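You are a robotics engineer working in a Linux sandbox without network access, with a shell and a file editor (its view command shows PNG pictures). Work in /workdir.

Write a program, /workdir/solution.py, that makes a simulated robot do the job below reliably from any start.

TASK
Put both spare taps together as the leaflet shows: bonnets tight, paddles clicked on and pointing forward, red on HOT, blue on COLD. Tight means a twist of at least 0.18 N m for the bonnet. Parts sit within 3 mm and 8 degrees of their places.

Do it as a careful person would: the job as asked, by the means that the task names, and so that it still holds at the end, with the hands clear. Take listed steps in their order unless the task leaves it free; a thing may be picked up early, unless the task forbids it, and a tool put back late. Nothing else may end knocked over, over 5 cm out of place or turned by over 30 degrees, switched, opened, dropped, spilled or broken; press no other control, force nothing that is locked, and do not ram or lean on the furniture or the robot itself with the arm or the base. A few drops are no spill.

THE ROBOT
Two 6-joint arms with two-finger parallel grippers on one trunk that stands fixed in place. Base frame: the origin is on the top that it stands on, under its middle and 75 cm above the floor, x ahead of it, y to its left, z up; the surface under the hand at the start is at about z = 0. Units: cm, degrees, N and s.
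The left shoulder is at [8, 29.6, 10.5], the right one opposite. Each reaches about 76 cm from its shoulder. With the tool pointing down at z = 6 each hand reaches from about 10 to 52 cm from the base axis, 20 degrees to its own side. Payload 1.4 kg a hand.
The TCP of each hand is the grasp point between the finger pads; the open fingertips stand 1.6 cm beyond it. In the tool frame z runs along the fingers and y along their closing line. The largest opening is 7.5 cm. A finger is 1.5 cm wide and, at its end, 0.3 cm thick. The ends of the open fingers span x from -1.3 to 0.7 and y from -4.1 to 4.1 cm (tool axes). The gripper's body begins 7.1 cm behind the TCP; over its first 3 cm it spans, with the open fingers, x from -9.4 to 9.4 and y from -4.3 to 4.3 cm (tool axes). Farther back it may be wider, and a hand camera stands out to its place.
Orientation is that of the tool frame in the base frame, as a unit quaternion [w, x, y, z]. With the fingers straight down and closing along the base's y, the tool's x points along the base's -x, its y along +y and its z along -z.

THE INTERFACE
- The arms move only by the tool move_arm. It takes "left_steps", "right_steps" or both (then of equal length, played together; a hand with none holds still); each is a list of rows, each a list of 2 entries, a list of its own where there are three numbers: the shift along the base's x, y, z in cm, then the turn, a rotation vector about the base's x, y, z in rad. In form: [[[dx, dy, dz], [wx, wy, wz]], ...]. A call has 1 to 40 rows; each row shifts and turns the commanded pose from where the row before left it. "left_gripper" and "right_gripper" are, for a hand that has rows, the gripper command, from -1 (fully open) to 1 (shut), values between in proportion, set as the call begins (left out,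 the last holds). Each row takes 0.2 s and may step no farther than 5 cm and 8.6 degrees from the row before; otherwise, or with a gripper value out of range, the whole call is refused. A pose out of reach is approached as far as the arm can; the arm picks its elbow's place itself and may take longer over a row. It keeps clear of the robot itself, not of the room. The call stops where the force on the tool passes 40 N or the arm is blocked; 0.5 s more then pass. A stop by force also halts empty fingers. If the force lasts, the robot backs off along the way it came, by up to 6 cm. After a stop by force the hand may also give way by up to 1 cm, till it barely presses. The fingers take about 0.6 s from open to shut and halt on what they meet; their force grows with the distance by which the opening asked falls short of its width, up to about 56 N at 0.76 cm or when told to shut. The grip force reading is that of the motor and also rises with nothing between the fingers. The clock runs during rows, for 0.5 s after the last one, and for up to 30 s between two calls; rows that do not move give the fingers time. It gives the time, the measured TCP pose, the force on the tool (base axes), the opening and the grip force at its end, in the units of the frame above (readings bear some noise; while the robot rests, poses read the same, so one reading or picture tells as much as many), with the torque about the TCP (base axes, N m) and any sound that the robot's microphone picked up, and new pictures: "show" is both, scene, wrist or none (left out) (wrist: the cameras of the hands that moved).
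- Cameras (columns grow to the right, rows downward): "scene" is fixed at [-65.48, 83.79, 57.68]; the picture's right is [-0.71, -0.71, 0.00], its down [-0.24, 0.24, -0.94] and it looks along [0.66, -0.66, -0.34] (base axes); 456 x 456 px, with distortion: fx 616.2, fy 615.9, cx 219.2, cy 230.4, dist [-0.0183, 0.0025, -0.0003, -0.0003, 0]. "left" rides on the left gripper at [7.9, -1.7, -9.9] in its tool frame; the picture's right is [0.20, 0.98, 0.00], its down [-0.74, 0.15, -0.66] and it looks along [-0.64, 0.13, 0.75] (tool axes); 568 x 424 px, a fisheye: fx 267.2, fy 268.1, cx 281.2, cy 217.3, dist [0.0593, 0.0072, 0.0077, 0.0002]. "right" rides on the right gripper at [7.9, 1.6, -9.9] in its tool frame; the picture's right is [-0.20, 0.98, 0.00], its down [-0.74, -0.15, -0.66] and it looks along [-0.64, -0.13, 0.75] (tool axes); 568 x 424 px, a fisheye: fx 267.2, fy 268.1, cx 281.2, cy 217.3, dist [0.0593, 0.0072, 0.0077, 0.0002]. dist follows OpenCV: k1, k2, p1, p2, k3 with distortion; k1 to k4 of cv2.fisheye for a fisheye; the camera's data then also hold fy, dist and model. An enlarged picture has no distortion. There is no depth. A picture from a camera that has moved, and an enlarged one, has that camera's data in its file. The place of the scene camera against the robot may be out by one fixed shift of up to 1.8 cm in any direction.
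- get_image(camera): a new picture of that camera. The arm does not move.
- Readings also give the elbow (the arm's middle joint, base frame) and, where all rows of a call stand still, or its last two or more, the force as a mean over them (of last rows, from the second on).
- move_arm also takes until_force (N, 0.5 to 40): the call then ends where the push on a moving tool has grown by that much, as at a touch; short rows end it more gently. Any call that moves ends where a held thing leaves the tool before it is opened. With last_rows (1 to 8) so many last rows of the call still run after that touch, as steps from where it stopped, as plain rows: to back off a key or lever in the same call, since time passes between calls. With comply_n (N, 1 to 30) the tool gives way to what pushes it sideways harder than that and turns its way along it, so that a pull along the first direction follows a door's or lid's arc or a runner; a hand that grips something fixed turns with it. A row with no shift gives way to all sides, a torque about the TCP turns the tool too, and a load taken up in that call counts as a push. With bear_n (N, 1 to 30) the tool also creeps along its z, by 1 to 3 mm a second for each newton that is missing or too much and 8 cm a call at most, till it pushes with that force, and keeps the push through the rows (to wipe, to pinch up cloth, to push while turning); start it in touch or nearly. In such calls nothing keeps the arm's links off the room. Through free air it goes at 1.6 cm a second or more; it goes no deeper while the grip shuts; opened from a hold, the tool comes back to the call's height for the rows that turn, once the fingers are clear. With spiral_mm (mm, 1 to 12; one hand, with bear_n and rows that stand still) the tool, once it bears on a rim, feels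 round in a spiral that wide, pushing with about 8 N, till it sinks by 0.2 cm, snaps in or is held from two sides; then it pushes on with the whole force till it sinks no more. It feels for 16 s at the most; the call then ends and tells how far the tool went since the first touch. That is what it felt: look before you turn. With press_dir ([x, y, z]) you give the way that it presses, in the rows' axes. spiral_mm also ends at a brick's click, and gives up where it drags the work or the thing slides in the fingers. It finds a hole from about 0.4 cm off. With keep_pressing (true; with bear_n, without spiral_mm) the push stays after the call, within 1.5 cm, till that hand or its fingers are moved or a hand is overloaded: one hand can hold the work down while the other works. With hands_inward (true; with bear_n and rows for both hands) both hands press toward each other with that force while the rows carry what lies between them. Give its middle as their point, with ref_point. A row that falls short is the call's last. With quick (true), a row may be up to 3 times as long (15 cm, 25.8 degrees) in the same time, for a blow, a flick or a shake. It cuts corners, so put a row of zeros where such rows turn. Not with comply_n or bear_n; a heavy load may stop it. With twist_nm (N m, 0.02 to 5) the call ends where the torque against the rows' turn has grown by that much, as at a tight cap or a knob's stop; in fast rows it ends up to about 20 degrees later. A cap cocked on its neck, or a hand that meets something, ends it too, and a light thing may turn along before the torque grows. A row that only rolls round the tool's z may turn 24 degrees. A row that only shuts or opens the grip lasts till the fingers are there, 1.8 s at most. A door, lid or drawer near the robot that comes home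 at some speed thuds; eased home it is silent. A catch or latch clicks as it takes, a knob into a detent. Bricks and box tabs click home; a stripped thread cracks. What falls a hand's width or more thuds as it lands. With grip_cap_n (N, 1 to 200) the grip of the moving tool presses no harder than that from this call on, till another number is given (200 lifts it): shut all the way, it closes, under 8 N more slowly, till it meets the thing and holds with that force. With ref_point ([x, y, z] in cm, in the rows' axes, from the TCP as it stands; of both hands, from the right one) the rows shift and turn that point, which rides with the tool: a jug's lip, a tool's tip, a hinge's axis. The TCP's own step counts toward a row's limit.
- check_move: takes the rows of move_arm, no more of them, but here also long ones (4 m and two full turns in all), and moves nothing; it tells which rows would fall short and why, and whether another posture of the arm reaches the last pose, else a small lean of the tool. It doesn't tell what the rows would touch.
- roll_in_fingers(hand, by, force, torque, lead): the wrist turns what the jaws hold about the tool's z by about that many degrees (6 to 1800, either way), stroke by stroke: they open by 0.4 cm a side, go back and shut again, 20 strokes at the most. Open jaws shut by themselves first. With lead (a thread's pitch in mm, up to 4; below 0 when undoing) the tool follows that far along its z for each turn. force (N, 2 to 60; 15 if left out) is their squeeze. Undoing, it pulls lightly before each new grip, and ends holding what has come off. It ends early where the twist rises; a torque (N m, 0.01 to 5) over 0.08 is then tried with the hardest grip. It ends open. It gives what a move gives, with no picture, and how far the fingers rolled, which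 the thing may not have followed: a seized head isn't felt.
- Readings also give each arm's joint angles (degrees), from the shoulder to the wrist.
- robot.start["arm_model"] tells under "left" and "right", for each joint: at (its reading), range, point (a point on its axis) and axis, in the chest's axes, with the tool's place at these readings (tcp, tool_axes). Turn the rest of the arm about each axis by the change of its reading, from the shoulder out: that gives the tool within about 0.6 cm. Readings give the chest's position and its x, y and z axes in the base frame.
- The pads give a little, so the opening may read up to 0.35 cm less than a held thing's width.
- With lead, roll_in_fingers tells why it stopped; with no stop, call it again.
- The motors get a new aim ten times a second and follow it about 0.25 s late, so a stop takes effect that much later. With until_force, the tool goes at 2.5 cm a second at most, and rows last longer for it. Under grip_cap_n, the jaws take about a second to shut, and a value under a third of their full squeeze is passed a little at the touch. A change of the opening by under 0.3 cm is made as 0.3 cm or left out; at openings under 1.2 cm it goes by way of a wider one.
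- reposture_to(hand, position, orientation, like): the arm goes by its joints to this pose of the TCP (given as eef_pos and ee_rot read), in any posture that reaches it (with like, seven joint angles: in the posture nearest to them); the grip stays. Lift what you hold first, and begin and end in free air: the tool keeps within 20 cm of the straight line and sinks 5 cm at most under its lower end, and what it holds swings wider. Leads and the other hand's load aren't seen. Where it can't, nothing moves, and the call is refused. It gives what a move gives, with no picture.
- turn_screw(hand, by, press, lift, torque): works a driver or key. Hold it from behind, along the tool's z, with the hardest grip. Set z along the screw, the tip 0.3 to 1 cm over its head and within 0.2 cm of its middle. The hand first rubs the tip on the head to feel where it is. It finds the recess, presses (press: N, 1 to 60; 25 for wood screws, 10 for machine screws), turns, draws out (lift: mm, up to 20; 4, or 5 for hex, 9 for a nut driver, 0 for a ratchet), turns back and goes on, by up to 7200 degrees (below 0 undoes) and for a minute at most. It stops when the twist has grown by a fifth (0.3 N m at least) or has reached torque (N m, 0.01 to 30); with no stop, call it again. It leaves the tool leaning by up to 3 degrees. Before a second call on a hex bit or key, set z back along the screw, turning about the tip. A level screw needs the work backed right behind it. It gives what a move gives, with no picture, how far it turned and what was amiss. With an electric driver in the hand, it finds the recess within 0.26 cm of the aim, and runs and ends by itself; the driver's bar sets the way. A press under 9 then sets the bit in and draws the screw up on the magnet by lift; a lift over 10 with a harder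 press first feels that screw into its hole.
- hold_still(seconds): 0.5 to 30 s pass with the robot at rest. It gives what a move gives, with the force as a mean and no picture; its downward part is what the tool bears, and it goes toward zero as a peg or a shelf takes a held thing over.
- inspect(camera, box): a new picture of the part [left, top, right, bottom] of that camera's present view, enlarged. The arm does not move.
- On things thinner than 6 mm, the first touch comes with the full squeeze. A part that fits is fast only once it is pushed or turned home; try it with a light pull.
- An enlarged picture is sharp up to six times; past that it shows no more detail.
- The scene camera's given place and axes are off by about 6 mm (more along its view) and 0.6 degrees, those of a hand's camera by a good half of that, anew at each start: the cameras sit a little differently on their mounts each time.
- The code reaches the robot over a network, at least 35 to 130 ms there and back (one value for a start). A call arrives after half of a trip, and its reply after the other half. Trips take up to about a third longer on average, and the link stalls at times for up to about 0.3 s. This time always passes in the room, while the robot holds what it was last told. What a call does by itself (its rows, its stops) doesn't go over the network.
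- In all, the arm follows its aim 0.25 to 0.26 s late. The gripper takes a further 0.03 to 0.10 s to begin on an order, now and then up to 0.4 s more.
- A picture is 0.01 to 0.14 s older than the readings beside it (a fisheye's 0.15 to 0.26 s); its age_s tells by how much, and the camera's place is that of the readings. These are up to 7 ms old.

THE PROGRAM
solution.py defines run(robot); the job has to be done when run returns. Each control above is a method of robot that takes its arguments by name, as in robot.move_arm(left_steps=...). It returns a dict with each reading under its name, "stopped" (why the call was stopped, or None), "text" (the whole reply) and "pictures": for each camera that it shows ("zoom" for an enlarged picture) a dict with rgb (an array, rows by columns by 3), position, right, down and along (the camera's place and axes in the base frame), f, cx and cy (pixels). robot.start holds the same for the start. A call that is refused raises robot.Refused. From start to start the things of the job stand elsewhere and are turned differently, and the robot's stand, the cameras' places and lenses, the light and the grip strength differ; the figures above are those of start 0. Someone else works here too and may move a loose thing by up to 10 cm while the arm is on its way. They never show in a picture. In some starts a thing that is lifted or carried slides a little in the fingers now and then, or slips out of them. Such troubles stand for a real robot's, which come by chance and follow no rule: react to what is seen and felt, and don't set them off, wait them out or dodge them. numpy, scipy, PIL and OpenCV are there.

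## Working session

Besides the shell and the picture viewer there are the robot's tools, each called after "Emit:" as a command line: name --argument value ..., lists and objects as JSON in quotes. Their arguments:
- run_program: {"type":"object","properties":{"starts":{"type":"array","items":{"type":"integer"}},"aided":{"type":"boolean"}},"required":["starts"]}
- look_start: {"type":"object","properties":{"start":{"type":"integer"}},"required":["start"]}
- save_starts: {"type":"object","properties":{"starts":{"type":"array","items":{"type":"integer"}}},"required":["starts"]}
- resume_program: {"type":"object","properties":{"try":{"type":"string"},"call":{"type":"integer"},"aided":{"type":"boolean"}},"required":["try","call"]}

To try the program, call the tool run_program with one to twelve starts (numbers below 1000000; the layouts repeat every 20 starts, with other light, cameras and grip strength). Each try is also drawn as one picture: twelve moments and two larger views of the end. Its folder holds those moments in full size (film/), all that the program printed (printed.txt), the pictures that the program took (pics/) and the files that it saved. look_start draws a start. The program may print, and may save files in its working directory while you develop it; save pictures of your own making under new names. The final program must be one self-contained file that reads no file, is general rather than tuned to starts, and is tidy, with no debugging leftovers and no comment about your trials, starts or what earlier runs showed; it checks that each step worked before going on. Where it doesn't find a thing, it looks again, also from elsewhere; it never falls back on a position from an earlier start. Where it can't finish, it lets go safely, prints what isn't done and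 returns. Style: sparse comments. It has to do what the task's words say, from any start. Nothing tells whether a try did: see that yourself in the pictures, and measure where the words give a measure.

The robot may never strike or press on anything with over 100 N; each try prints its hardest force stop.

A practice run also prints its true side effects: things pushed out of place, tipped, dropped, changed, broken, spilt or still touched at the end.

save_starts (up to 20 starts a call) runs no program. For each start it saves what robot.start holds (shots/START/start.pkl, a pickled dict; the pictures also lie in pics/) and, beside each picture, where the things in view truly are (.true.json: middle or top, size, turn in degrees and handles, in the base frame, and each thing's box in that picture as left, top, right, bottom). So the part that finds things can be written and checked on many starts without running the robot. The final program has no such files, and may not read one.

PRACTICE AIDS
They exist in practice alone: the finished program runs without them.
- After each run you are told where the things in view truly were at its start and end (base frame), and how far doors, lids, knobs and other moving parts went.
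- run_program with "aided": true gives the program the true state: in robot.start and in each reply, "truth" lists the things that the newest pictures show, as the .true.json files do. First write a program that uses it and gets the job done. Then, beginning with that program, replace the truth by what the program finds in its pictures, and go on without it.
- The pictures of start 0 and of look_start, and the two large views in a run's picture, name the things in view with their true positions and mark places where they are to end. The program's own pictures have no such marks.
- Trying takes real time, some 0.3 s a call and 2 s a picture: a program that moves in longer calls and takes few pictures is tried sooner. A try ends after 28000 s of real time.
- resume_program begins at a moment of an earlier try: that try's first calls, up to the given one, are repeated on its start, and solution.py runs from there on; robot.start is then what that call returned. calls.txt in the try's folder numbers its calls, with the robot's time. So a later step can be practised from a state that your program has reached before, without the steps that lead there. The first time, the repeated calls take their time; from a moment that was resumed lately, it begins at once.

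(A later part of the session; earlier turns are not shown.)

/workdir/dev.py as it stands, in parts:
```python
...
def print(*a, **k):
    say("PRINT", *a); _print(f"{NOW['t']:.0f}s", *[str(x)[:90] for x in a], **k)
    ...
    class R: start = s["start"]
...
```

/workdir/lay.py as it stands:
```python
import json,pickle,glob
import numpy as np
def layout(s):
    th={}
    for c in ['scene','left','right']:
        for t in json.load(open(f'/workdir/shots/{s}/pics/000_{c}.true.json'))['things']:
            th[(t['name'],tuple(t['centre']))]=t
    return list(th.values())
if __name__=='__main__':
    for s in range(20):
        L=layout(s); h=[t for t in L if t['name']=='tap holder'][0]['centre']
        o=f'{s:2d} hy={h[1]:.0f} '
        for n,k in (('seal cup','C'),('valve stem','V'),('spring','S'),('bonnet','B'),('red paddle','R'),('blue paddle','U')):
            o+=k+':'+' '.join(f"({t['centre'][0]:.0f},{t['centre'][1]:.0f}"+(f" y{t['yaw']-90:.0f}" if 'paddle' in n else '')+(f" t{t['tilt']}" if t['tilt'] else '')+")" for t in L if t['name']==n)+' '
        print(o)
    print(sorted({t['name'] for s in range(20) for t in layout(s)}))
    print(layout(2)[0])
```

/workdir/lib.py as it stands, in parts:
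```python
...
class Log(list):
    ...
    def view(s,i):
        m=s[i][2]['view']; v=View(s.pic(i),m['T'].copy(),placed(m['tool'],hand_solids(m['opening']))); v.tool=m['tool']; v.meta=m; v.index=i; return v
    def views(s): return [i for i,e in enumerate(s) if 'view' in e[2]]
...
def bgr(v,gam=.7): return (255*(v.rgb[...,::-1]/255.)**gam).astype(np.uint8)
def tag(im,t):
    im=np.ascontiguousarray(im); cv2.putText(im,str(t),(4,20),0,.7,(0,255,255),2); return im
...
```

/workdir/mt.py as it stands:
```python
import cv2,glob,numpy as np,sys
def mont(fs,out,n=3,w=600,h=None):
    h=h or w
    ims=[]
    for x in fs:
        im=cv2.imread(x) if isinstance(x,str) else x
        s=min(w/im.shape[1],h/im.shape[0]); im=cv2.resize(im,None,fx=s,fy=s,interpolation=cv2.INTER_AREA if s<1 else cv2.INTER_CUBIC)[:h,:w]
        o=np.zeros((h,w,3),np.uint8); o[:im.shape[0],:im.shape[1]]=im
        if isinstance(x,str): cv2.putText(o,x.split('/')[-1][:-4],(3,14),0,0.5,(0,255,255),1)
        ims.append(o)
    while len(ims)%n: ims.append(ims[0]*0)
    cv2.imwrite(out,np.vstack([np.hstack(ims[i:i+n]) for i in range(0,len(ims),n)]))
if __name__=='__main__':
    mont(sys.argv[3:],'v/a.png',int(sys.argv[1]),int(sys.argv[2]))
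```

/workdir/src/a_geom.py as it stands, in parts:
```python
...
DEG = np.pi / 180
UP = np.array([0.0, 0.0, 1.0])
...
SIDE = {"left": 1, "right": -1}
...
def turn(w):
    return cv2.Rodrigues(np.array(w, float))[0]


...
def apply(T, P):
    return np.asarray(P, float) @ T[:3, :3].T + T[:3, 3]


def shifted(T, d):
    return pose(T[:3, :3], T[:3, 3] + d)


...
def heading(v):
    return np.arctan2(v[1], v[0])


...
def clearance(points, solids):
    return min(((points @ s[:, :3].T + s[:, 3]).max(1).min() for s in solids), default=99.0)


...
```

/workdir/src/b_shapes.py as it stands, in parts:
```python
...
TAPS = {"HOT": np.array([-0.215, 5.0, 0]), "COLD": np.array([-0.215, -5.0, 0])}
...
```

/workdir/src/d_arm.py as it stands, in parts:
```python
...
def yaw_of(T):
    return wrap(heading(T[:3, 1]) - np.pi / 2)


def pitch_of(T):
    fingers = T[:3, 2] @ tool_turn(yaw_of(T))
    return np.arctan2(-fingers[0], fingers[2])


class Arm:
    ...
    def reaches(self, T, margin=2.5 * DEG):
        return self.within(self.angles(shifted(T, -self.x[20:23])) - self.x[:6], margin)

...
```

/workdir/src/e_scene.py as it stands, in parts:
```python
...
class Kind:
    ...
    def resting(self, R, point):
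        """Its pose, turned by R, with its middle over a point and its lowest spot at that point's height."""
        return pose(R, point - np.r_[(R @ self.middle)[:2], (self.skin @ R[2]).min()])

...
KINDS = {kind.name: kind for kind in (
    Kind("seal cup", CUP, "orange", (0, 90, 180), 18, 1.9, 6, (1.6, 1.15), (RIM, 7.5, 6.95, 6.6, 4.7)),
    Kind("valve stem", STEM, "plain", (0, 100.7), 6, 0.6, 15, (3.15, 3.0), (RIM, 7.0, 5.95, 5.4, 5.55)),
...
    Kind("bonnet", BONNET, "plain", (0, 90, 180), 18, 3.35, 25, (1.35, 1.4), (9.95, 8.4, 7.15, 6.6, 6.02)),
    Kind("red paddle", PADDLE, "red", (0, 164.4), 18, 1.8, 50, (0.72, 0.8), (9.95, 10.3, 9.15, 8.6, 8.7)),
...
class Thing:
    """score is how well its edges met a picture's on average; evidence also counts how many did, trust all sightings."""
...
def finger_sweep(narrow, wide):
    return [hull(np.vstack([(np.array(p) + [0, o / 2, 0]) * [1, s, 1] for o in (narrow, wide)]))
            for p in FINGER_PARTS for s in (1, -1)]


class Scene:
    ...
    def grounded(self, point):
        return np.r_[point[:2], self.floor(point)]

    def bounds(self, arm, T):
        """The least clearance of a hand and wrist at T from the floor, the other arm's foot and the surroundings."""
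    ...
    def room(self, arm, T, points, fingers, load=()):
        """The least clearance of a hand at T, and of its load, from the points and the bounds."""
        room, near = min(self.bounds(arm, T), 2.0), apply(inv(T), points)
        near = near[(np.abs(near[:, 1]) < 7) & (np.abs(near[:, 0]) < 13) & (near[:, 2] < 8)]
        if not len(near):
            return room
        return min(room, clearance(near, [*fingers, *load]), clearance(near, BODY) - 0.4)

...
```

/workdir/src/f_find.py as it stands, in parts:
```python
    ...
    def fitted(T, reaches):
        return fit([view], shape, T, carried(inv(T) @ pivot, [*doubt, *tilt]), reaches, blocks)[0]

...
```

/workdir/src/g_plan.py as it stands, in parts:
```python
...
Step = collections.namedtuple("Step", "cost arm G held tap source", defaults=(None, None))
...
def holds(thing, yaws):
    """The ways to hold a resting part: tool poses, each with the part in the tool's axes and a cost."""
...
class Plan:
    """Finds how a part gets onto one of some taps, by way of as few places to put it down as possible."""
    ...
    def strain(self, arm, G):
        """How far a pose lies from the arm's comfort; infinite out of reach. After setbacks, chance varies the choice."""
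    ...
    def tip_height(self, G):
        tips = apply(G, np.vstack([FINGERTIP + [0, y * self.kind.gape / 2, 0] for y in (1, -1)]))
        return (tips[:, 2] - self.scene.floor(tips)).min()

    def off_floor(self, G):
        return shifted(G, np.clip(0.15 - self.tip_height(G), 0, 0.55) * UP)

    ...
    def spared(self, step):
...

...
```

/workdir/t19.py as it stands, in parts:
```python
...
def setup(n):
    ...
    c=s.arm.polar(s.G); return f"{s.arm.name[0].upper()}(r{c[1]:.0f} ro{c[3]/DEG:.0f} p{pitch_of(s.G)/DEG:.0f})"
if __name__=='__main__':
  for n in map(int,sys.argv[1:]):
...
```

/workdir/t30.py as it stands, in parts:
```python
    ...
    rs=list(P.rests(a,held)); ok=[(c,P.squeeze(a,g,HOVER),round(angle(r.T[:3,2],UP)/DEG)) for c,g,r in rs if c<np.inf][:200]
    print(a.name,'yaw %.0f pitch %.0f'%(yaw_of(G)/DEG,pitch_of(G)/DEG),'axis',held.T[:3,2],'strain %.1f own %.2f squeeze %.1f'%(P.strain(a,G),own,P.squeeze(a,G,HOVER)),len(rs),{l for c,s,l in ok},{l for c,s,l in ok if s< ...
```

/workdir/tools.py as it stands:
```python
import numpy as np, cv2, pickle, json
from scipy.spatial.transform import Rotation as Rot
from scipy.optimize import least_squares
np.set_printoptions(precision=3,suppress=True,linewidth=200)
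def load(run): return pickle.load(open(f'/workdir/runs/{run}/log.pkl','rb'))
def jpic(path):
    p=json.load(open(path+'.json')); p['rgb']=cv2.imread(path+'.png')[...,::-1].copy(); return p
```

```bash
cd /workdir && cat > t52.py <<'E'
from t19 import *
def why(j,t,taps):
    sc=j.scene; P=Plan(sc,j.arms,t.kind,taps,t)
    for hand in j.arms:
        yaws=heading(t.middle-hand.base)+np.arange(-120,121,30)*DEG
        for G,held,cost in holds(t,yaws):
            if P.strain(hand,G)==np.inf: continue
            G=P.off_floor(G)
            own=clearance(apply(held.T,t.kind.skin),finger_sweep(t.kind.width+.05,t.kind.gape))
            print('  ',hand.name[0],'yaw %.0f pitch %.0f'%(yaw_of(G)/DEG,pitch_of(G)/DEG),'own %.2f tip %.2f'%(own,P.tip_height(G)),'bounds %.1f room %.1f'%(min(sc.bounds(hand,shifted(G,u*UP)) for u in(0,3)),sc.room(hand,G,P.points,P.fingers)),hand.reaches(shifted(G,3*UP)),P.spared(Step(0,hand,G,held)))
if __name__=='__main__':
 for a in sys.argv[1:]:
  n,name,li,x,y,yaw=a.split(','); K=next(k for nm,k in KINDS.items() if name in nm); lean=K.leans[int(li)]
  j=setup(int(n)); sc=j.scene; order=list(KINDS.values()); i=min(order.index(K),4)
  sc.things=[t for t in sc.things if order.index(t.kind)>i]
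  for nm in TAPS: sc.fitted[nm]=order[:i]
  print(a); why(j,Thing(K,K.resting(turn(float(yaw)*DEG*UP)@turn([0,lean,0]),sc.grounded(np.array([float(x),float(y),0])))),list(TAPS))
E
timeout 100 python3 t52.py 0,stem,1,34,-26,83 0,stem,1,37,17,54 3,stem,1,37,-19,53 3,stem,1,37,-18,-67 0,stem,1,29,20,16
```

```text
0,stem,1,34,-26,83
   r yaw 83 pitch -0 own 0.07 tip 0.15 bounds -1.2 room -1.2 True True
   r yaw 83 pitch 15 own 0.06 tip 0.15 bounds -0.5 room -0.5 True True
   r yaw 83 pitch -15 own 0.07 tip 0.15 bounds -1.6 room -1.6 True True
   r yaw 83 pitch 30 own -0.01 tip 0.15 bounds 0.3 room 0.3 True True
   r yaw 83 pitch -31 own 0.05 tip 0.15 bounds -1.5 room -1.5 True True
   r yaw 83 pitch 46 own -0.30 tip 0.15 bounds 0.6 room 0.6 True True
   r yaw -97 pitch -0 own -0.14 tip 0.15 bounds 0.3 room 0.3 True True
   r yaw -97 pitch 15 own 0.07 tip 0.15 bounds -0.6 room -0.6 True True
   r yaw -97 pitch -15 own -0.36 tip 0.15 bounds 0.5 room 0.5 True True
   r yaw -97 pitch -31 own -0.49 tip 0.15 bounds 1.0 room 0.6 True True
0,stem,1,37,17,54
   l yaw 54 pitch -0 own 0.07 tip 0.15 bounds -6.6 room -6.6 True True
   l yaw 54 pitch 15 own 0.06 tip 0.15 bounds -3.8 room -3.8 True True
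   l yaw 54 pitch -15 own 0.07 tip 0.15 bounds -9.0 room -9.0 True True
   l yaw 54 pitch 30 own -0.01 tip 0.15 bounds -0.9 room -1.8 True True
   l yaw 54 pitch -31 own 0.05 tip 0.15 bounds -11.6 room -11.6 True True
   l yaw 54 pitch 46 own -0.30 tip 0.15 bounds 0.1 room -2.0 True True
   l yaw -126 pitch -0 own -0.14 tip 0.15 bounds -3.2 room -3.2 True True
   l yaw -126 pitch 15 own 0.07 tip 0.15 bounds -4.8 room -4.8 True True
   l yaw -126 pitch -15 own -0.36 tip 0.15 bounds -1.1 room -1.1 True True
   l yaw -126 pitch -31 own -0.49 tip 0.15 bounds -0.3 room -2.5 True True
3,stem,1,37,-19,53
   r yaw 53 pitch -0 own 0.07 tip 0.15 bounds -6.6 room -6.6 True True
   r yaw 53 pitch 15 own 0.06 tip 0.15 bounds -3.6 room -3.6 True True
   r yaw 53 pitch -15 own 0.07 tip 0.15 bounds -9.0 room -9.0 True True
   r yaw 53 pitch 30 own -0.01 tip 0.15 bounds -0.9 room -0.9 True True
   r yaw 53 pitch 46 own -0.30 tip 0.15 bounds 0.8 room -0.3 True True
3,stem,1,37,-18,-67
   r yaw -67 pitch -0 own 0.07 tip 0.15 bounds -5.5 room -5.5 True True
   r yaw -67 pitch 15 own 0.06 tip 0.15 bounds -3.7 room -3.7 True True
   r yaw -67 pitch -15 own 0.07 tip 0.15 bounds -7.1 room -7.1 True True
   r yaw -67 pitch 30 own -0.01 tip 0.15 bounds -1.7 room -1.7 True True
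   r yaw -67 pitch -31 own 0.05 tip 0.15 bounds -8.8 room -8.8 True True
   r yaw -67 pitch 46 own -0.30 tip 0.15 bounds 0.1 room -1.7 True True
   r yaw 113 pitch -0 own -0.14 tip 0.15 bounds -2.0 room -2.0 True True
   r yaw 113 pitch 15 own 0.07 tip 0.15 bounds -4.0 room -4.0 True True
   r yaw 113 pitch -15 own -0.36 tip 0.15 bounds 0.0 room -0.7 True True
   r yaw 113 pitch 30 own 0.07 tip 0.15 bounds -5.7 room -5.7 True True
   r yaw 113 pitch -31 own -0.49 tip 0.15 bounds -0.3 room -2.5 True True
0,stem,1,29,20,16
   r yaw 16 pitch 30 own -0.01 tip 0.15 bounds 4.5 room 0.9 False True
   r yaw 16 pitch 46 own -0.30 tip 0.15 bounds 1.2 room 1.1 True True
   l yaw 16 pitch -0 own 0.07 tip 0.15 bounds -0.5 room -0.5 True True
   l yaw 16 pitch 15 own 0.06 tip 0.15 bounds 4.3 room 0.7 True True
   l yaw 16 pitch -15 own 0.07 tip 0.15 bounds -4.6 room -4.6 True True
   l yaw 16 pitch 30 own -0.01 tip 0.15 bounds 4.5 room 0.9 True True
   l yaw 16 pitch -31 own 0.05 tip 0.15 bounds -8.5 room -8.5 True True
   l yaw 16 pitch 46 own -0.30 tip 0.15 bounds 1.2 room 1.1 True True
```

```bash
cd /workdir && python3 - <<'E'
from lay import *
for s in range(20):
    L=layout(s); h=np.array([t for t in L if t['name']=='tap holder'][0]['centre'])*[1,1,0]
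    o=''
    for t in sorted(L,key=lambda t:t['name']):
        if t['name'] in('dispenser plug','grey and yellow cloth','drip tray','water dispenser'): o+=f" {t['name'][:9]} {np.round(np.array(t['centre'])-h,1)} {t['size']} {t['yaw']}"
    if o: print(s,o)
E
cat > t53.py <<'E'
from lib import *
ims=[]
for run in ('020_start223','020_start225','020_start230'):
    L=Log(run); best=[]
    for i in L.views():
        if L[i][0]=='get_image':
            m=L[i][2]['view']; best.append((m['T'][:3,2]@[1,0,0.5],m['arm'],i))
    for h in SIDE:
        i=max(b for b in best if b[1]==h)[2]; ims.append(tag(bgr(L.view(i)),f'{run[-3:]} {i}'))
mont(ims,'v/a.png',3,560)
E
rm -f v/a.png; python3 t53.py
```

```text
2  drip tray [19.7 38.2  1.9] [22.7, 7.4, 2.3] -92.0
3  drip tray [19.7 38.2  1.9] [22.7, 7.4, 2.3] -92.0
4  drip tray [19.7 38.2  1.9] [22.7, 7.4, 2.3] -92.0 water dis [30.5 37.7 19.3] [28.2, 29.1, 38.5] -92.0
6  drip tray [19.7 38.2  1.9] [22.7, 7.4, 2.3] -92.0
8  drip tray [19.7 38.2  1.9] [22.7, 7.4, 2.3] -92.0
9  drip tray [19.7 38.2  1.9] [22.7, 7.4, 2.3] -92.0
13  drip tray [19.7 38.2  1.9] [22.7, 7.4, 2.3] -92.0Traceback (most recent call last):
  File "<stdin>", line 6, in <module>
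KeyError: 'size'
```

View /workdir/v/a.png

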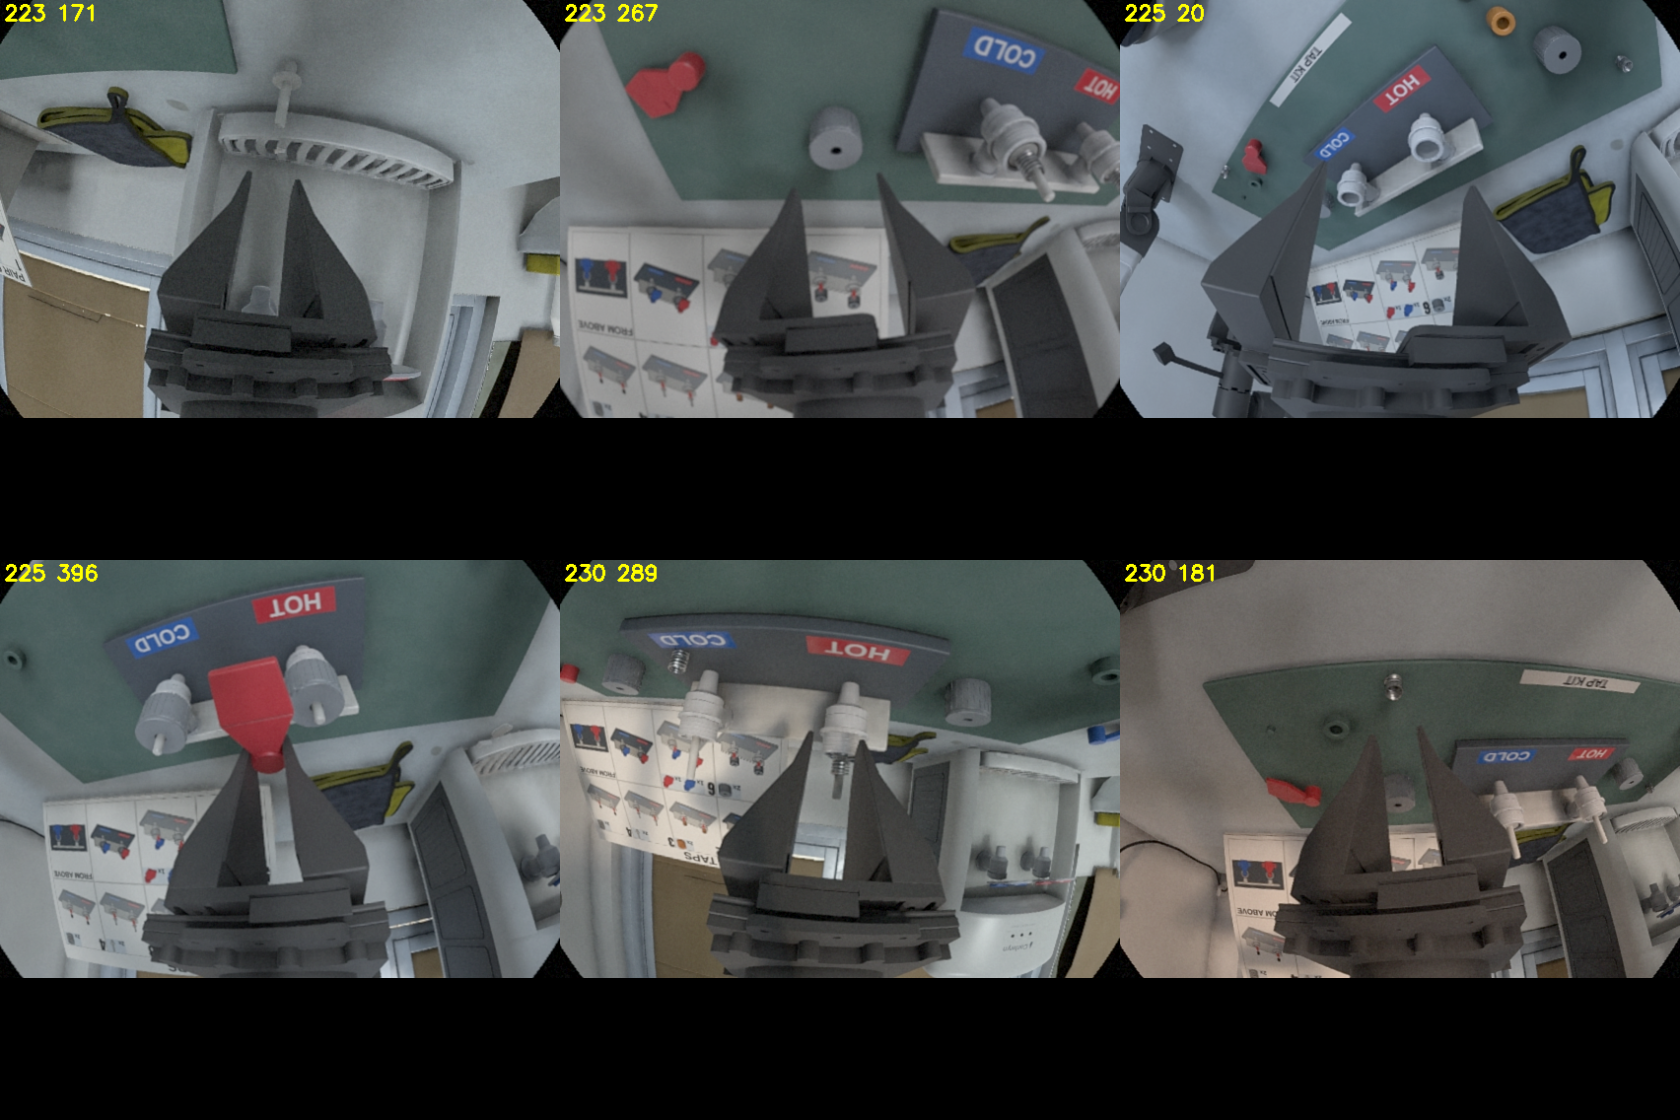

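```bash
cd /workdir && python3 - <<'E'
from lay import *
for s in range(20):
    L=layout(s); h=np.array([t for t in L if t['name']=='tap holder'][0]['centre'])*[1,1,0]
    for t in sorted(L,key=lambda t:t['name']):
        if t['name'] in('dispenser plug','grey and yellow cloth'): print(s,t['name'],np.round(np.array(t['centre'])-h,1),t.get('size'),t.get('yaw'))
        if t['name']=='leaflet':
            c=np.array(t['centre'])-h; a=np.radians(t['yaw']+90); R=np.array([[np.cos(a),-np.sin(a)],[np.sin(a),np.cos(a)]])
            print(s,'leaflet front corners',np.round([c[:2]+R@[-9.65,y] for y in(-21,21)],1).tolist())
E
```

```text
0 leaflet front corners [[14.8, -54.2], [14.8, -12.2]]
1 leaflet front corners [[20.0, -44.2], [23.6, -2.3]]
2 leaflet front corners [[19.9, -47.8], [19.2, -5.8]]
3 leaflet front corners [[17.5, -49.2], [17.5, -7.2]]
4 leaflet front corners [[14.3, -41.8], [20.9, -0.3]]
5 leaflet front corners [[15.0, -43.4], [20.1, -1.7]]
6 leaflet front corners [[22.5, -43.0], [23.2, -1.0]]
7 leaflet front corners [[18.8, -41.7], [19.5, 0.3]]
8 leaflet front corners [[18.1, -48.5], [16.6, -6.5]]
9 leaflet front corners [[20.6, -42.8], [22.1, -0.8]]
10 leaflet front corners [[14.6, -43.6], [16.1, -1.6]]
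11 leaflet front corners [[24.0, -46.3], [15.3, -5.3]]
12 leaflet front corners [[16.1, -51.8], [19.0, -9.9]]
13 leaflet front corners [[21.0, -46.6], [21.0, -4.6]]
14 grey and yellow cloth [28.8 10.3  1.1] None None
14 leaflet front corners [[14.1, -48.5], [22.1, -7.2]]
16 leaflet front corners [[22.3, -45.5], [16.4, -3.9]]
17 leaflet front corners [[17.1, -52.7], [18.6, -10.7]]
18 dispenser plug [  8.5 -64.5  18. ] [3.6, 4.0, 4.3] 180.0
18 grey and yellow cloth [28.8 10.3  1.1] None None
18 leaflet front corners [[22.8, -41.1], [22.1, 0.9]]
19 leaflet front corners [[20.0, -43.2], [14.1, -1.6]]
```

```bash
cd /workdir && wc -l src/*.py && cat src/e_scene.py
```

```text
  149 src/a_geom.py
  160 src/b_shapes.py
  219 src/c_vision.py
  352 src/d_arm.py
  201 src/e_scene.py
  228 src/f_find.py
  237 src/g_plan.py
  503 src/h_job.py
 2049 total

# ---------------------------------------------------------------- the scene

def skin(walls):
    """Points all over round walls."""
    return np.vstack([ring(r, z, 0.3)[:, :3] for r, z0, z1 in walls for z in np.linspace(z0, z1, int((z1 - z0) / 0.6) + 2)])


class Kind:
    """A sort of thing. leans are those of its axis in the ways that it can rest; it rights itself from topple.

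    The fingers hold it, width apart and with force, at the first of grips when it stands and at the second when it lies.
    Going onto a tap, its foot passes the height entry, halts at aim for the last looks, is safe to let go below
    guided, is lowered to release, and ends at seat.
    """

    def __init__(self, name, shape, tint, leans=(0,), topple=18, width=0.0, force=0, grips=(0, 0), heights=(0,) * 5):
        self.name, self.shape, self.tint = name, shape, tint
        self.leans, self.topple = np.array(leans) * DEG, topple * DEG
        self.width, self.force, self.grips = width, force, grips
        self.entry, self.aim, self.guided, self.release, self.seat = heights
        self.round, self.firm = shape is not PADDLE, shape not in (CUP, SPRING)
        edges = shape.fixed[:, :3]
        self.height = edges[:, 2].max()
        self.middle = (edges.min(0) + edges.max(0)) / 2
        self.radius = norm(edges - self.middle).max()
        self.skin = np.vstack([skin(shape.walls), edges[::3], (0, 0, 0)])
        self.least = 0.26 if shape.wiry else 0.55
        self.gape = max(2.2, width + 1.1)

    def resting(self, R, point):
        """Its pose, turned by R, with its middle over a point and its lowest spot at that point's height."""
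        return pose(R, point - np.r_[(R @ self.middle)[:2], (self.skin @ R[2]).min()])

    def settled(self, R, point):
        """Its pose once it has tipped from R into the nearest way to rest."""
        lean = angle(R[:, 2], UP)
        tip = self.leans[np.abs(self.leans - lean).argmin()] - lean
        return self.resting(turn(tip * unit(np.cross(UP, R[:, 2]))) @ R, point)

    def postures(self, leans, step=15 * DEG):
        for lean in leans:
            standing = self.round and abs(np.sin(lean)) < 0.1
            span = np.pi if self.name == "spring" else 2 * np.pi
            for yaw in [0.0] if standing else np.arange(0, span - 0.01, step):
                yield turn(yaw * UP) @ turn([0, lean, 0])


KINDS = {kind.name: kind for kind in (
    Kind("seal cup", CUP, "orange", (0, 90, 180), 18, 1.9, 6, (1.6, 1.15), (RIM, 7.5, 6.95, 6.6, 4.7)),
    Kind("valve stem", STEM, "plain", (0, 100.7), 6, 0.6, 15, (3.15, 3.0), (RIM, 7.0, 5.95, 5.4, 5.55)),
    Kind("spring", SPRING, "plain", (0, 90), 18, 1.2, 8, (1.0, 1.0), (9.95, 10.3, 8.5, 7.3, 6.95)),
    Kind("bonnet", BONNET, "plain", (0, 90, 180), 18, 3.35, 25, (1.35, 1.4), (9.95, 8.4, 7.15, 6.6, 6.02)),
    Kind("red paddle", PADDLE, "red", (0, 164.4), 18, 1.8, 50, (0.72, 0.8), (9.95, 10.3, 9.15, 8.6, 8.7)),
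    Kind("blue paddle", PADDLE, "blue", (0, 164.4), 18, 1.8, 50, (0.72, 0.8), (9.95, 10.3, 9.15, 8.6, 8.7)))}
STUDS = [(kind, pose(p=(-7.47, s * y, BOARD_TOP))) for s in (1, -1)
         for kind, y in ((Kind("socket", SOCKET, "green"), 19.45), (Kind("peg", PEG, "green"), 24.95))]


class Thing:
    """score is how well its edges met a picture's on average; evidence also counts how many did, trust all sightings."""

    def __init__(self, kind, T, score=1.0, evidence=0.0):
        self.kind, self.T, self.score, self.evidence = kind, T, score, evidence
        self.trust, self.misses = evidence, 0

    @property
    def middle(self):
        return apply(self.T, self.kind.middle)

    @property
    def solids(self):
        return placed(self.T, self.kind.shape.solids)

    def same(self, other):
        return self.kind is other.kind and norm(self.middle - other.middle) < 0.8 + self.kind.radius / 2


def strongest(things):
    return max(filter(None, things), key=lambda thing: thing.evidence, default=None)


HOLDER_SKIN = np.vstack(
    [rectangle(-5, 5, -10, 10, z, 0.5, ANY)[:, :3] for z in (1.0, PLATE_TOP)]
    + [rectangle(2.9, 3.8, -8.5, 8.5, z, 0.5, ANY)[:, :3] for z in np.linspace(2.5, 5.85, 5)]
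    + [at + np.vstack([skin([(1.35, 4.2, RIM), (1.65, 5.75, 6.05), (0.55, 2.6, 4.2)]),
                       rectangle(1.3, 3, -0.7, 0.7, 5.6, 0.4, ANY)[:, :3]]) for at in TAPS.values()])
BOARD_SKIN = rectangle(-12.5, 12.5, -28.95, 28.95, BOARD_TOP, 0.35, ANY)[:, :3]
CAMERA = np.array([(7.9 - 0.65 * a + 0.76 * b, y, -9.95 + 0.76 * a + 0.65 * b)
                   for a in (1.0, -2.6) for b in (1.4, -1.4) for y in (3.3, -3.3)])
STALK = np.array(list(itertools.product((-7.5, 0), (-2.9, 2.9), (-10, -15))))
PALM_CORNERS = np.array(list(itertools.product((-9.4, 1.1), (-4.5, 4.5), (-10, -4.85))))
BODY = [PALM, hull(CAMERA), hull(np.vstack([STALK, CAMERA[4:]]))]
# What the arms must keep off, in the board's axes: all behind it, the wall beside it, the dispenser's paddles.
KEEP_OFF = [box(14.7, 99, -99, 99, -9, 99), box(-99, 99, -99, -62, -9, 99), box(12.5, 99, 28.5, 47.5, 17.5, 99)]
HOVER, LOW_HOVER = 4.5, 3.0


@functools.cache
def finger_sweep(narrow, wide):
    return [hull(np.vstack([(np.array(p) + [0, o / 2, 0]) * [1, s, 1] for o in (narrow, wide)]))
            for p in FINGER_PARTS for s in (1, -1)]


class Scene:
    """What is known to stand on the table."""

    def __init__(self, calibration):
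        self.calibration = calibration
        self.holder_on_board = np.eye(4)
        self.things = []
        self.ghosts = []  # sightings that a closer look did not bear out
        self.fitted = {name: [] for name in TAPS}

    @property
    def board(self):
        return self.calibration.board

    @property
    def holder(self):
        return self.board @ self.holder_on_board

    def tap(self, name):
        return self.holder @ pose(p=TAPS[name])

    def on_robot(self, points):
        """Which points of the table lie under the trunk or the arms' feet."""
        x, y = points[..., 0], np.abs(points[..., 1])
        return (x < 6.5) | ((x < 10.8) & (np.abs(y - 30) < 11))

    def seat(self, kind, name, height=None):
        return self.tap(name) @ pose(turn(np.pi * UP), (0, 0, kind.seat if height is None else height))

    def built(self):
        return [Thing(kind, self.seat(kind, name)) for name in TAPS for kind in self.fitted[name]]

    def enter(self, thing, close):
        """Adds a sighting. It replaces what was thought to be there if it is from close by or clearer."""
        if thing.score < thing.kind.least + 0.15 and any(map(thing.same, self.ghosts)):
            return
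        twins = [t for t in self.things if thing.same(t) or norm(t.middle - thing.middle) < 1.0]
        best = thing if close else strongest([thing, *twins])
        same = [t for t in (thing, *twins) if t.kind is best.kind]
        best.trust, best.misses = sum(t.trust for t in same), max(t.misses for t in same)
        self.things = [t for t in self.things if t not in twins] + [best]

    def likeliest(self, kind, count):
        things = [t for t in self.things if t.kind is kind and t.misses < 3]
        return sorted(things, key=lambda t: -t.trust / (1 + t.misses))[:count]

    def studs(self):
        return [Thing(kind, self.board @ T) for kind, T in STUDS]

    def landmarks(self):
        return Landmarks([TAG, moved(self.holder_on_board, LABELS)], solids=placed(self.holder_on_board, HOLDER_SOLIDS[1:]))

    def blocks(self):
        """The holder and what is fitted to it, as solids."""
        return placed(self.holder, HOLDER_SOLIDS) + [s for thing in self.built() for s in thing.solids]

    def mouth(self, name, tap):
        """A tap's open body and what is fitted to it, as solids."""
        parts = [placed(shifted(tap, kind.seat * UP), kind.shape.solids) for kind in self.fitted[name]]
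        return sum(parts, placed(tap, TAP_WALL))

    def obstacles(self, skip=None):
        things = [t for t in self.things + self.built() + self.studs() if t is not skip]
        fixed = [apply(self.holder, HOLDER_SKIN), apply(self.board, BOARD_SKIN)]
        return np.vstack(fixed + [apply(t.T, t.kind.skin) for t in things])

    def floor(self, points, grow=0.0):
        on_board = np.all(np.abs(apply(inv(self.board), points)[..., :2]) < np.add((12.5, 28.95), grow), -1)
        on_holder = np.all(np.abs(apply(inv(self.holder), points)[..., :2]) < np.add((5, 10), grow), -1)
        return np.where(on_holder, PLATE_TOP, BOARD_TOP * on_board)

    def grounded(self, point):
        return np.r_[point[:2], self.floor(point)]

    def bounds(self, arm, T):
        """The least clearance of a hand and wrist at T from the floor, the other arm's foot and the surroundings."""
        wrist = apply(T, WRIST)
        across = unit(np.cross(UP, wrist - arm.base))
        motor = wrist + 9.3 * unit(np.cross(T[:3, 2], across))
        corners = np.vstack([apply(T, np.vstack([PALM_CORNERS, CAMERA])),
                             [motor + 3 * d for d in (across, -across, T[:3, 2], -T[:3, 2])]])
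        return min(clearance(apply(inv(self.board), corners), KEEP_OFF), (corners[:, 2] - self.floor(corners, 0.5)).min() - 0.3,
                   norm(corners[:, :2] - arm.base[:2] * [1, -1]).min() - 8)

    def room(self, arm, T, points, fingers, load=()):
        """The least clearance of a hand at T, and of its load, from the points and the bounds."""
        room, near = min(self.bounds(arm, T), 2.0), apply(inv(T), points)
        near = near[(np.abs(near[:, 1]) < 7) & (np.abs(near[:, 0]) < 13) & (near[:, 2] < 8)]
        if not len(near):
            return room
        return min(room, clearance(near, [*fingers, *load]), clearance(near, BODY) - 0.4)

    def above(self, arm, T, rise=HOVER):
        """A pose raised by rise, or as far as the arm's reach and the bounds allow."""
        least = min(self.bounds(arm, T), 0.3) - 0.01
        raised = (shifted(T, d * UP) for d in np.arange(rise, 0, -0.3))
        return next((U for U in raised if arm.reaches(U, DEG) and self.bounds(arm, U) >= least), T)
```

```bash
cd /workdir && cat src/g_plan.py
```

```text
# ---------------------------------------------------------------- planning

RELAY = 1.0
PITCHES = np.array([0, 15, -15, 30, -31, 46]) * DEG
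FINGERTIP = np.array([(0.68, 0, 1.55), (-0.58, 0, 1.55)])
# A pose G of an arm with a part held in it: to pick that up, to fit it on a tap, or to put it down.
Step = collections.namedtuple("Step", "cost arm G held tap source", defaults=(None, None))


class Router:
    """Finds clear paths."""

    def __init__(self, scene):
        self.scene = scene

    def route(self, arm, goal, opening):
        """A clear path to a pose, as low as the things on the way allow."""
        start, points, fingers = arm.pose, self.scene.obstacles(), finger_sweep(0.0, round(opening, 1))
        load, hang = [], 1.7
        if arm.held:
            load, hang = arm.held.solids, max(hang, apply(arm.held.T, arm.held.kind.skin)[:, 2].max())
        ends = [self.scene.room(arm, T, points, fingers, load) for T in (start, goal)]
        for margin, tuck, level in itertools.product((1.0, 0.3), (0, 6, -5, 12), (6.3, 9, 12.3)):
            path = self.lifted(arm, start, goal, level + hang, tuck)
            needed = [min(margin, *(end - 0.1 + 0.15 * margin * norm(T[:2, 3] - E[:2, 3]) for end, E in zip(ends, (start, goal))))
                      for T in path]
            if path and all(self.scene.room(arm, T, points, fingers, load) >= n for T, n in zip(path, needed)):
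                if arm.spares_itself(path):
                    return path
        raise Trouble(f"the {arm.name} arm finds no clear way")

    def lifted(self, arm, start, goal, z, tuck):
        """The arc between two poses, raised toward a height as far as the arm reaches, and tucked in halfway."""
        arc, path = [start] + arm.arc(start, goal), []
        if norm(goal[:2, 3] - start[:2, 3]) < 2.5 and not tuck:
            z = 0.0
        for i, T in enumerate(arc):
            bulge = np.sin(np.pi * i / (len(arc) - 1)) ** 2
            T = arm.unpolar(arm.polar(T) - bulge * np.r_[0, tuck, 0, 0, 0, 8 * DEG * (tuck > 0), 0])
            T = self.scene.above(arm, T, z - T[2, 3])
            T = next((U for U in (shifted(T, -d * UP) for d in (0, 0.4, 1, 2)) if arm.reaches(U, DEG)), None)
            if T is None:
                return []
            path.append(T)
        return between(start, path[0]) + path[1:] + between(path[-1], goal)

    def lookout(self, arm, point, roll=0.0):
        """A pose from which the hand's camera sees a point clear of the fingers."""
        yaw, points = heading(point - arm.base) + roll, self.scene.obstacles()
        for pitch, z in itertools.product(np.array([0, 12, 24, 36]) * DEG, (16, 14)):
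            R = tool_turn(yaw, pitch)
            lens = R @ arm.drawn_mount[:3, 3]
            reach = (z + lens[2]) * np.tan(pitch + 20 * DEG)
            c = arm.polar(pose(R, np.r_[point[:2] - reach * np.array([np.cos(yaw), np.sin(yaw)]) - lens[:2], z]))
            T = arm.unpolar(np.r_[c[0], max(c[1], 20.5), c[2:]])
            if c[1] < 31 and arm.reaches(T) and self.scene.room(arm, T, points, finger_sweep(0.0, 7.5)) > 1:
                return T
        return None


def holds(thing, yaws):
    """The ways to hold a resting part: tool poses, each with the part in the tool's axes and a cost."""
    kind, T = thing.kind, thing.T
    lean = angle(T[:3, 2], UP)
    standing = np.sin(lean) < 0.5
    if not kind.round:
        level = T[:3, :3] @ turn([0, 0 if lean < 1 else -kind.leans[1], 0])
        frames = [(T, level @ turn(np.pi * UP), 0.0), (T, level, 1.5)]
    elif standing:
        frames = [(pose(turn(yaw * UP) @ turn([0, np.pi * (lean > 1), 0]), T[:3, 3]), turn(yaw * UP), 0.0) for yaw in yaws]
    else:
        ends = [(T[:3, 2], T[:3, 3])] + [(-T[:3, 2], apply(T, kind.height * UP))] * kind.shape.wiry
        frames = []
        for (axis, foot), s in itertools.product(ends, (1, -1)):
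            level = turn(heading(s * axis) * UP)
            frames.append((pose(level @ turn([0, s * angle(axis, UP), 0]), foot), level, 0.0))
    for (T, level, cost), pitch in itertools.product(frames, PITCHES):
        R = level @ tool_turn(0, pitch)
        anchor = (0.5 * np.sin(pitch) * standing - 0.25 * (cost > 0), 0, 1.15)
        G = pose(R, apply(T, kind.grips[int(lean > 0.8)] * UP) - R @ anchor)
        yield G, Thing(kind, inv(G) @ T), cost + abs(pitch) / (20 * DEG)


def simplest(steps):
    """The best of the Steps that steps(relays) gives, with no more relays than it takes to get an easy one."""
    found = []
    for relays in range(4):
        found += filter(None, steps(relays))
        if found and (relays or min(step.cost for step in found) < 5):
            return min(found, key=lambda step: step.cost)
    raise Trouble("no way found to get the part onto a tap")


class Plan:
    """Finds how a part gets onto one of some taps, by way of as few places to put it down as possible."""

    def __init__(self, scene, arms, kind, taps, source=None, setbacks=0):
        self.scene, self.arms, self.kind, self.taps = scene, arms, kind, taps
        self.least = 0.0 if setbacks < 4 else -0.15
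        self.whim, self.dice = min(0.6 * setbacks, 2.0), np.random.default_rng(setbacks)
        self.points = scene.obstacles(skip=source)
        self.blocks = scene.blocks()
        self.fingers = finger_sweep(kind.width, kind.gape)
        self.known = {}

    def remembered(self, find, arm, thing, relays):
        key = (find.__name__, arm, relays, *np.round(thing.T[:3].ravel() * 12))
            self.known[key] = find(arm, thing, relays)

    def strain(self, arm, G):
        """How far a pose lies from the arm's comfort; infinite out of reach. After setbacks, chance varies the choice."""
        p = G[:3, 3] - arm.base
        radius, roll = np.hypot(*p[:2]), abs(wrap(yaw_of(G) - heading(p)))
        if radius > 56 or not arm.reaches(G):
            return np.inf
        stretch = max(radius - 32, 20 - radius, 0) / 8
        return 0.5 * roll + 3 * max(roll - 100 * DEG, 0) + stretch + self.whim * self.dice.random()

    def tip_height(self, G):
        tips = apply(G, np.vstack([FINGERTIP + [0, y * self.kind.gape / 2, 0] for y in (1, -1)]))
        return (tips[:, 2] - self.scene.floor(tips)).min()

    def off_floor(self, G):
        return shifted(G, np.clip(0.15 - self.tip_height(G), 0, 0.55) * UP)

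    def squeeze(self, arm, G, rise=LOW_HOVER):
        """How tight the straight way down to a pose is; infinite where it is barred or out of reach."""
        room = self.tip_height(G) + 0.6
        if room < 0.66 or not arm.reaches(shifted(G, rise * UP)):
            return np.inf
        for up in (0, rise / 2, rise):
            room = min(room, self.scene.room(arm, shifted(G, up * UP), self.points, self.fingers))
            if room < self.least:
                return np.inf
        return 5 * max(0.65 - room, 0)

    def cheapest(self, options, price, more=0.05):
        """The best Step that price makes of the options. Each begins with its cost so far; more is sure to be added."""
        best = None
        for cost, *option in sorted(options, key=lambda option: option[0]):
            if cost >= (best.cost - more if best else np.inf):
                break
            step = price(cost, *option)
            if step and step.cost < (best.cost if best else np.inf):
                if self.spared(step):
                    best = step
        return best

    def spared(self, step):
        return step.arm.spares_itself([self.scene.above(step.arm, step.G), step.G][step.tap is not None:])

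    def pickup(self, arm, thing, relays):
        """The best grasp of a resting part, with one arm or (None) either."""
        def price(cost, arm, G, held):
            own = clearance(apply(held.T, self.kind.skin), finger_sweep(self.kind.width + 0.05, self.kind.gape))
            if own < -0.04 or not (relays or self.remembered(self.onward, arm, held, 0)):
                return None
            part, G = G @ held.T, self.off_floor(G)
            held = Thing(self.kind, inv(G) @ part)
            cost += self.squeeze(arm, G)
            onward = cost < np.inf and self.remembered(self.onward, arm, held, relays)
            if not onward:
                return None
            eyes = [apply(G, arm.drawn_mount[:3, 3]) + up * UP for up in (0, HOVER)]
            unseen = sum(hidden(thing.middle[None], eye, self.blocks, 0.6)[0] for eye in eyes)
            return Step(cost + onward.cost + 3 * unseen, arm, G, held, source=thing)

        options = []
        for hand in [arm] if arm else self.arms:
            yaws = heading(thing.middle - hand.base) + np.arange(-120, 121, 15) * DEG
            options += [(cost + self.strain(hand, G), hand, G, held) for G, held, cost in holds(thing, yaws)]
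        return self.cheapest(options, price, 0.3 + (RELAY + 2) * relays)

    def onward(self, arm, held, relays):
        return self.putdown(arm, held, relays) if relays else self.fitting(arm, held)

    def fitting(self, arm, held):
        """The best pose that holds a part over a tap, at the height where it is let go."""
        def price(cost, G, name):
            cost += self.squeeze(arm, shifted(G, 0.5 * UP), kind.entry + 0.2 - kind.release)
            return Step(cost, arm, G, held, name)

        # A stem that has lain cannot be stood up on the board, so it goes in with the hand tipped far over.
        kind, options = self.kind, []
        pitch = np.arctan2(-held.T[0, 2], -held.T[2, 2]) / DEG
        if not (-62 if kind.shape is STEM else -22) < pitch < 22:
            return None
        for name in self.taps:
            seat = self.scene.seat(kind, name, kind.release)
            yaws = heading(seat[:3, 3] - arm.base) + np.pi + np.arange(-120, 121, 15) * DEG if kind.round else [0]
            for G in (seat @ pose(turn(yaw * UP)) @ inv(held.T) for yaw in yaws):
                options.append((1.6 * self.strain(arm, G) + 3 * (pitch < -22), G, name))
        return self.cheapest(options, price)

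    def spots(self):
        """Free places on the board, the roomiest first."""
        x, y = np.meshgrid(np.arange(-10, 9, 1.0), np.arange(-26, 26.1, 1.0))
        keep = ((x > -9) | (np.abs(y) > 7)) & (np.maximum(np.abs(x) + 2, np.abs(y) - 3) > 7)
        spots = apply(self.scene.board, np.c_[x[keep], y[keep], np.full(keep.sum(), BOARD_TOP)])
        room = cKDTree(self.points[self.points[:, 2] > 0.6, :2]).query(spots[:, :2])[0] - self.kind.radius
        chosen = []
        for i in np.argsort(-room):
            if room[i] > 1.0 and min(norm(spots[i] - arm.base) for arm in self.arms) > 22 and all(norm(spots[i] - spot) > 3.9 for spot, _ in chosen):
                chosen.append((spots[i], 0.3 * max(3.5 - room[i], 0)))
        return chosen

    def rests(self, arm, held):
        """The ways to put a held part down: a cost, the tool's pose, and the part as it will rest."""
        kind = self.kind
        for lean in {*kind.leans, *(-kind.leans * kind.round)}:
            posture = turn([0, lean, 0])
            R = posture @ held.T[:3, :3].T
            pitch = pitch_of(pose(R))
            short = np.clip(pitch, PITCHES.min(), PITCHES.max() + 3 * DEG) - pitch
            if abs(short) > kind.topple:
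                continue
            for (spot, cost), yaw in itertools.product(self.spots, np.arange(0, 360, 30) * DEG):
                spin = turn(yaw * UP)
                G = kind.resting(spin @ R @ turn([0, -short, 0]) @ held.T[:3, :3], spot) @ inv(held.T)
                plain = kind.round and abs(np.sin(lean)) < 0.1
                rest = Thing(kind, kind.resting(posture if plain else spin @ posture, spot))
                reach = min(norm(spot - self.scene.tap(name)[:3, 3]) for name in self.taps)
                yield cost + self.strain(arm, G) + reach / 25 + abs(short) / kind.topple + (abs(lean) > 0.1), G, rest

    def putdown(self, arm, held, relays):
        """A good place to put a held part down, from which it gets on with one relay less (any place, at -1)."""
        def price(cost, G, rest):
            G = self.off_floor(G)
            cost += RELAY + self.squeeze(arm, G)
            onward = cost < np.inf and (relays < 0 or self.remembered(self.pickup, None, rest, relays - 1))
            return onward and Step(cost + getattr(onward, "cost", 0), arm, G, held)

        return self.cheapest(self.rests(arm, held), price, RELAY + 1.0)
```

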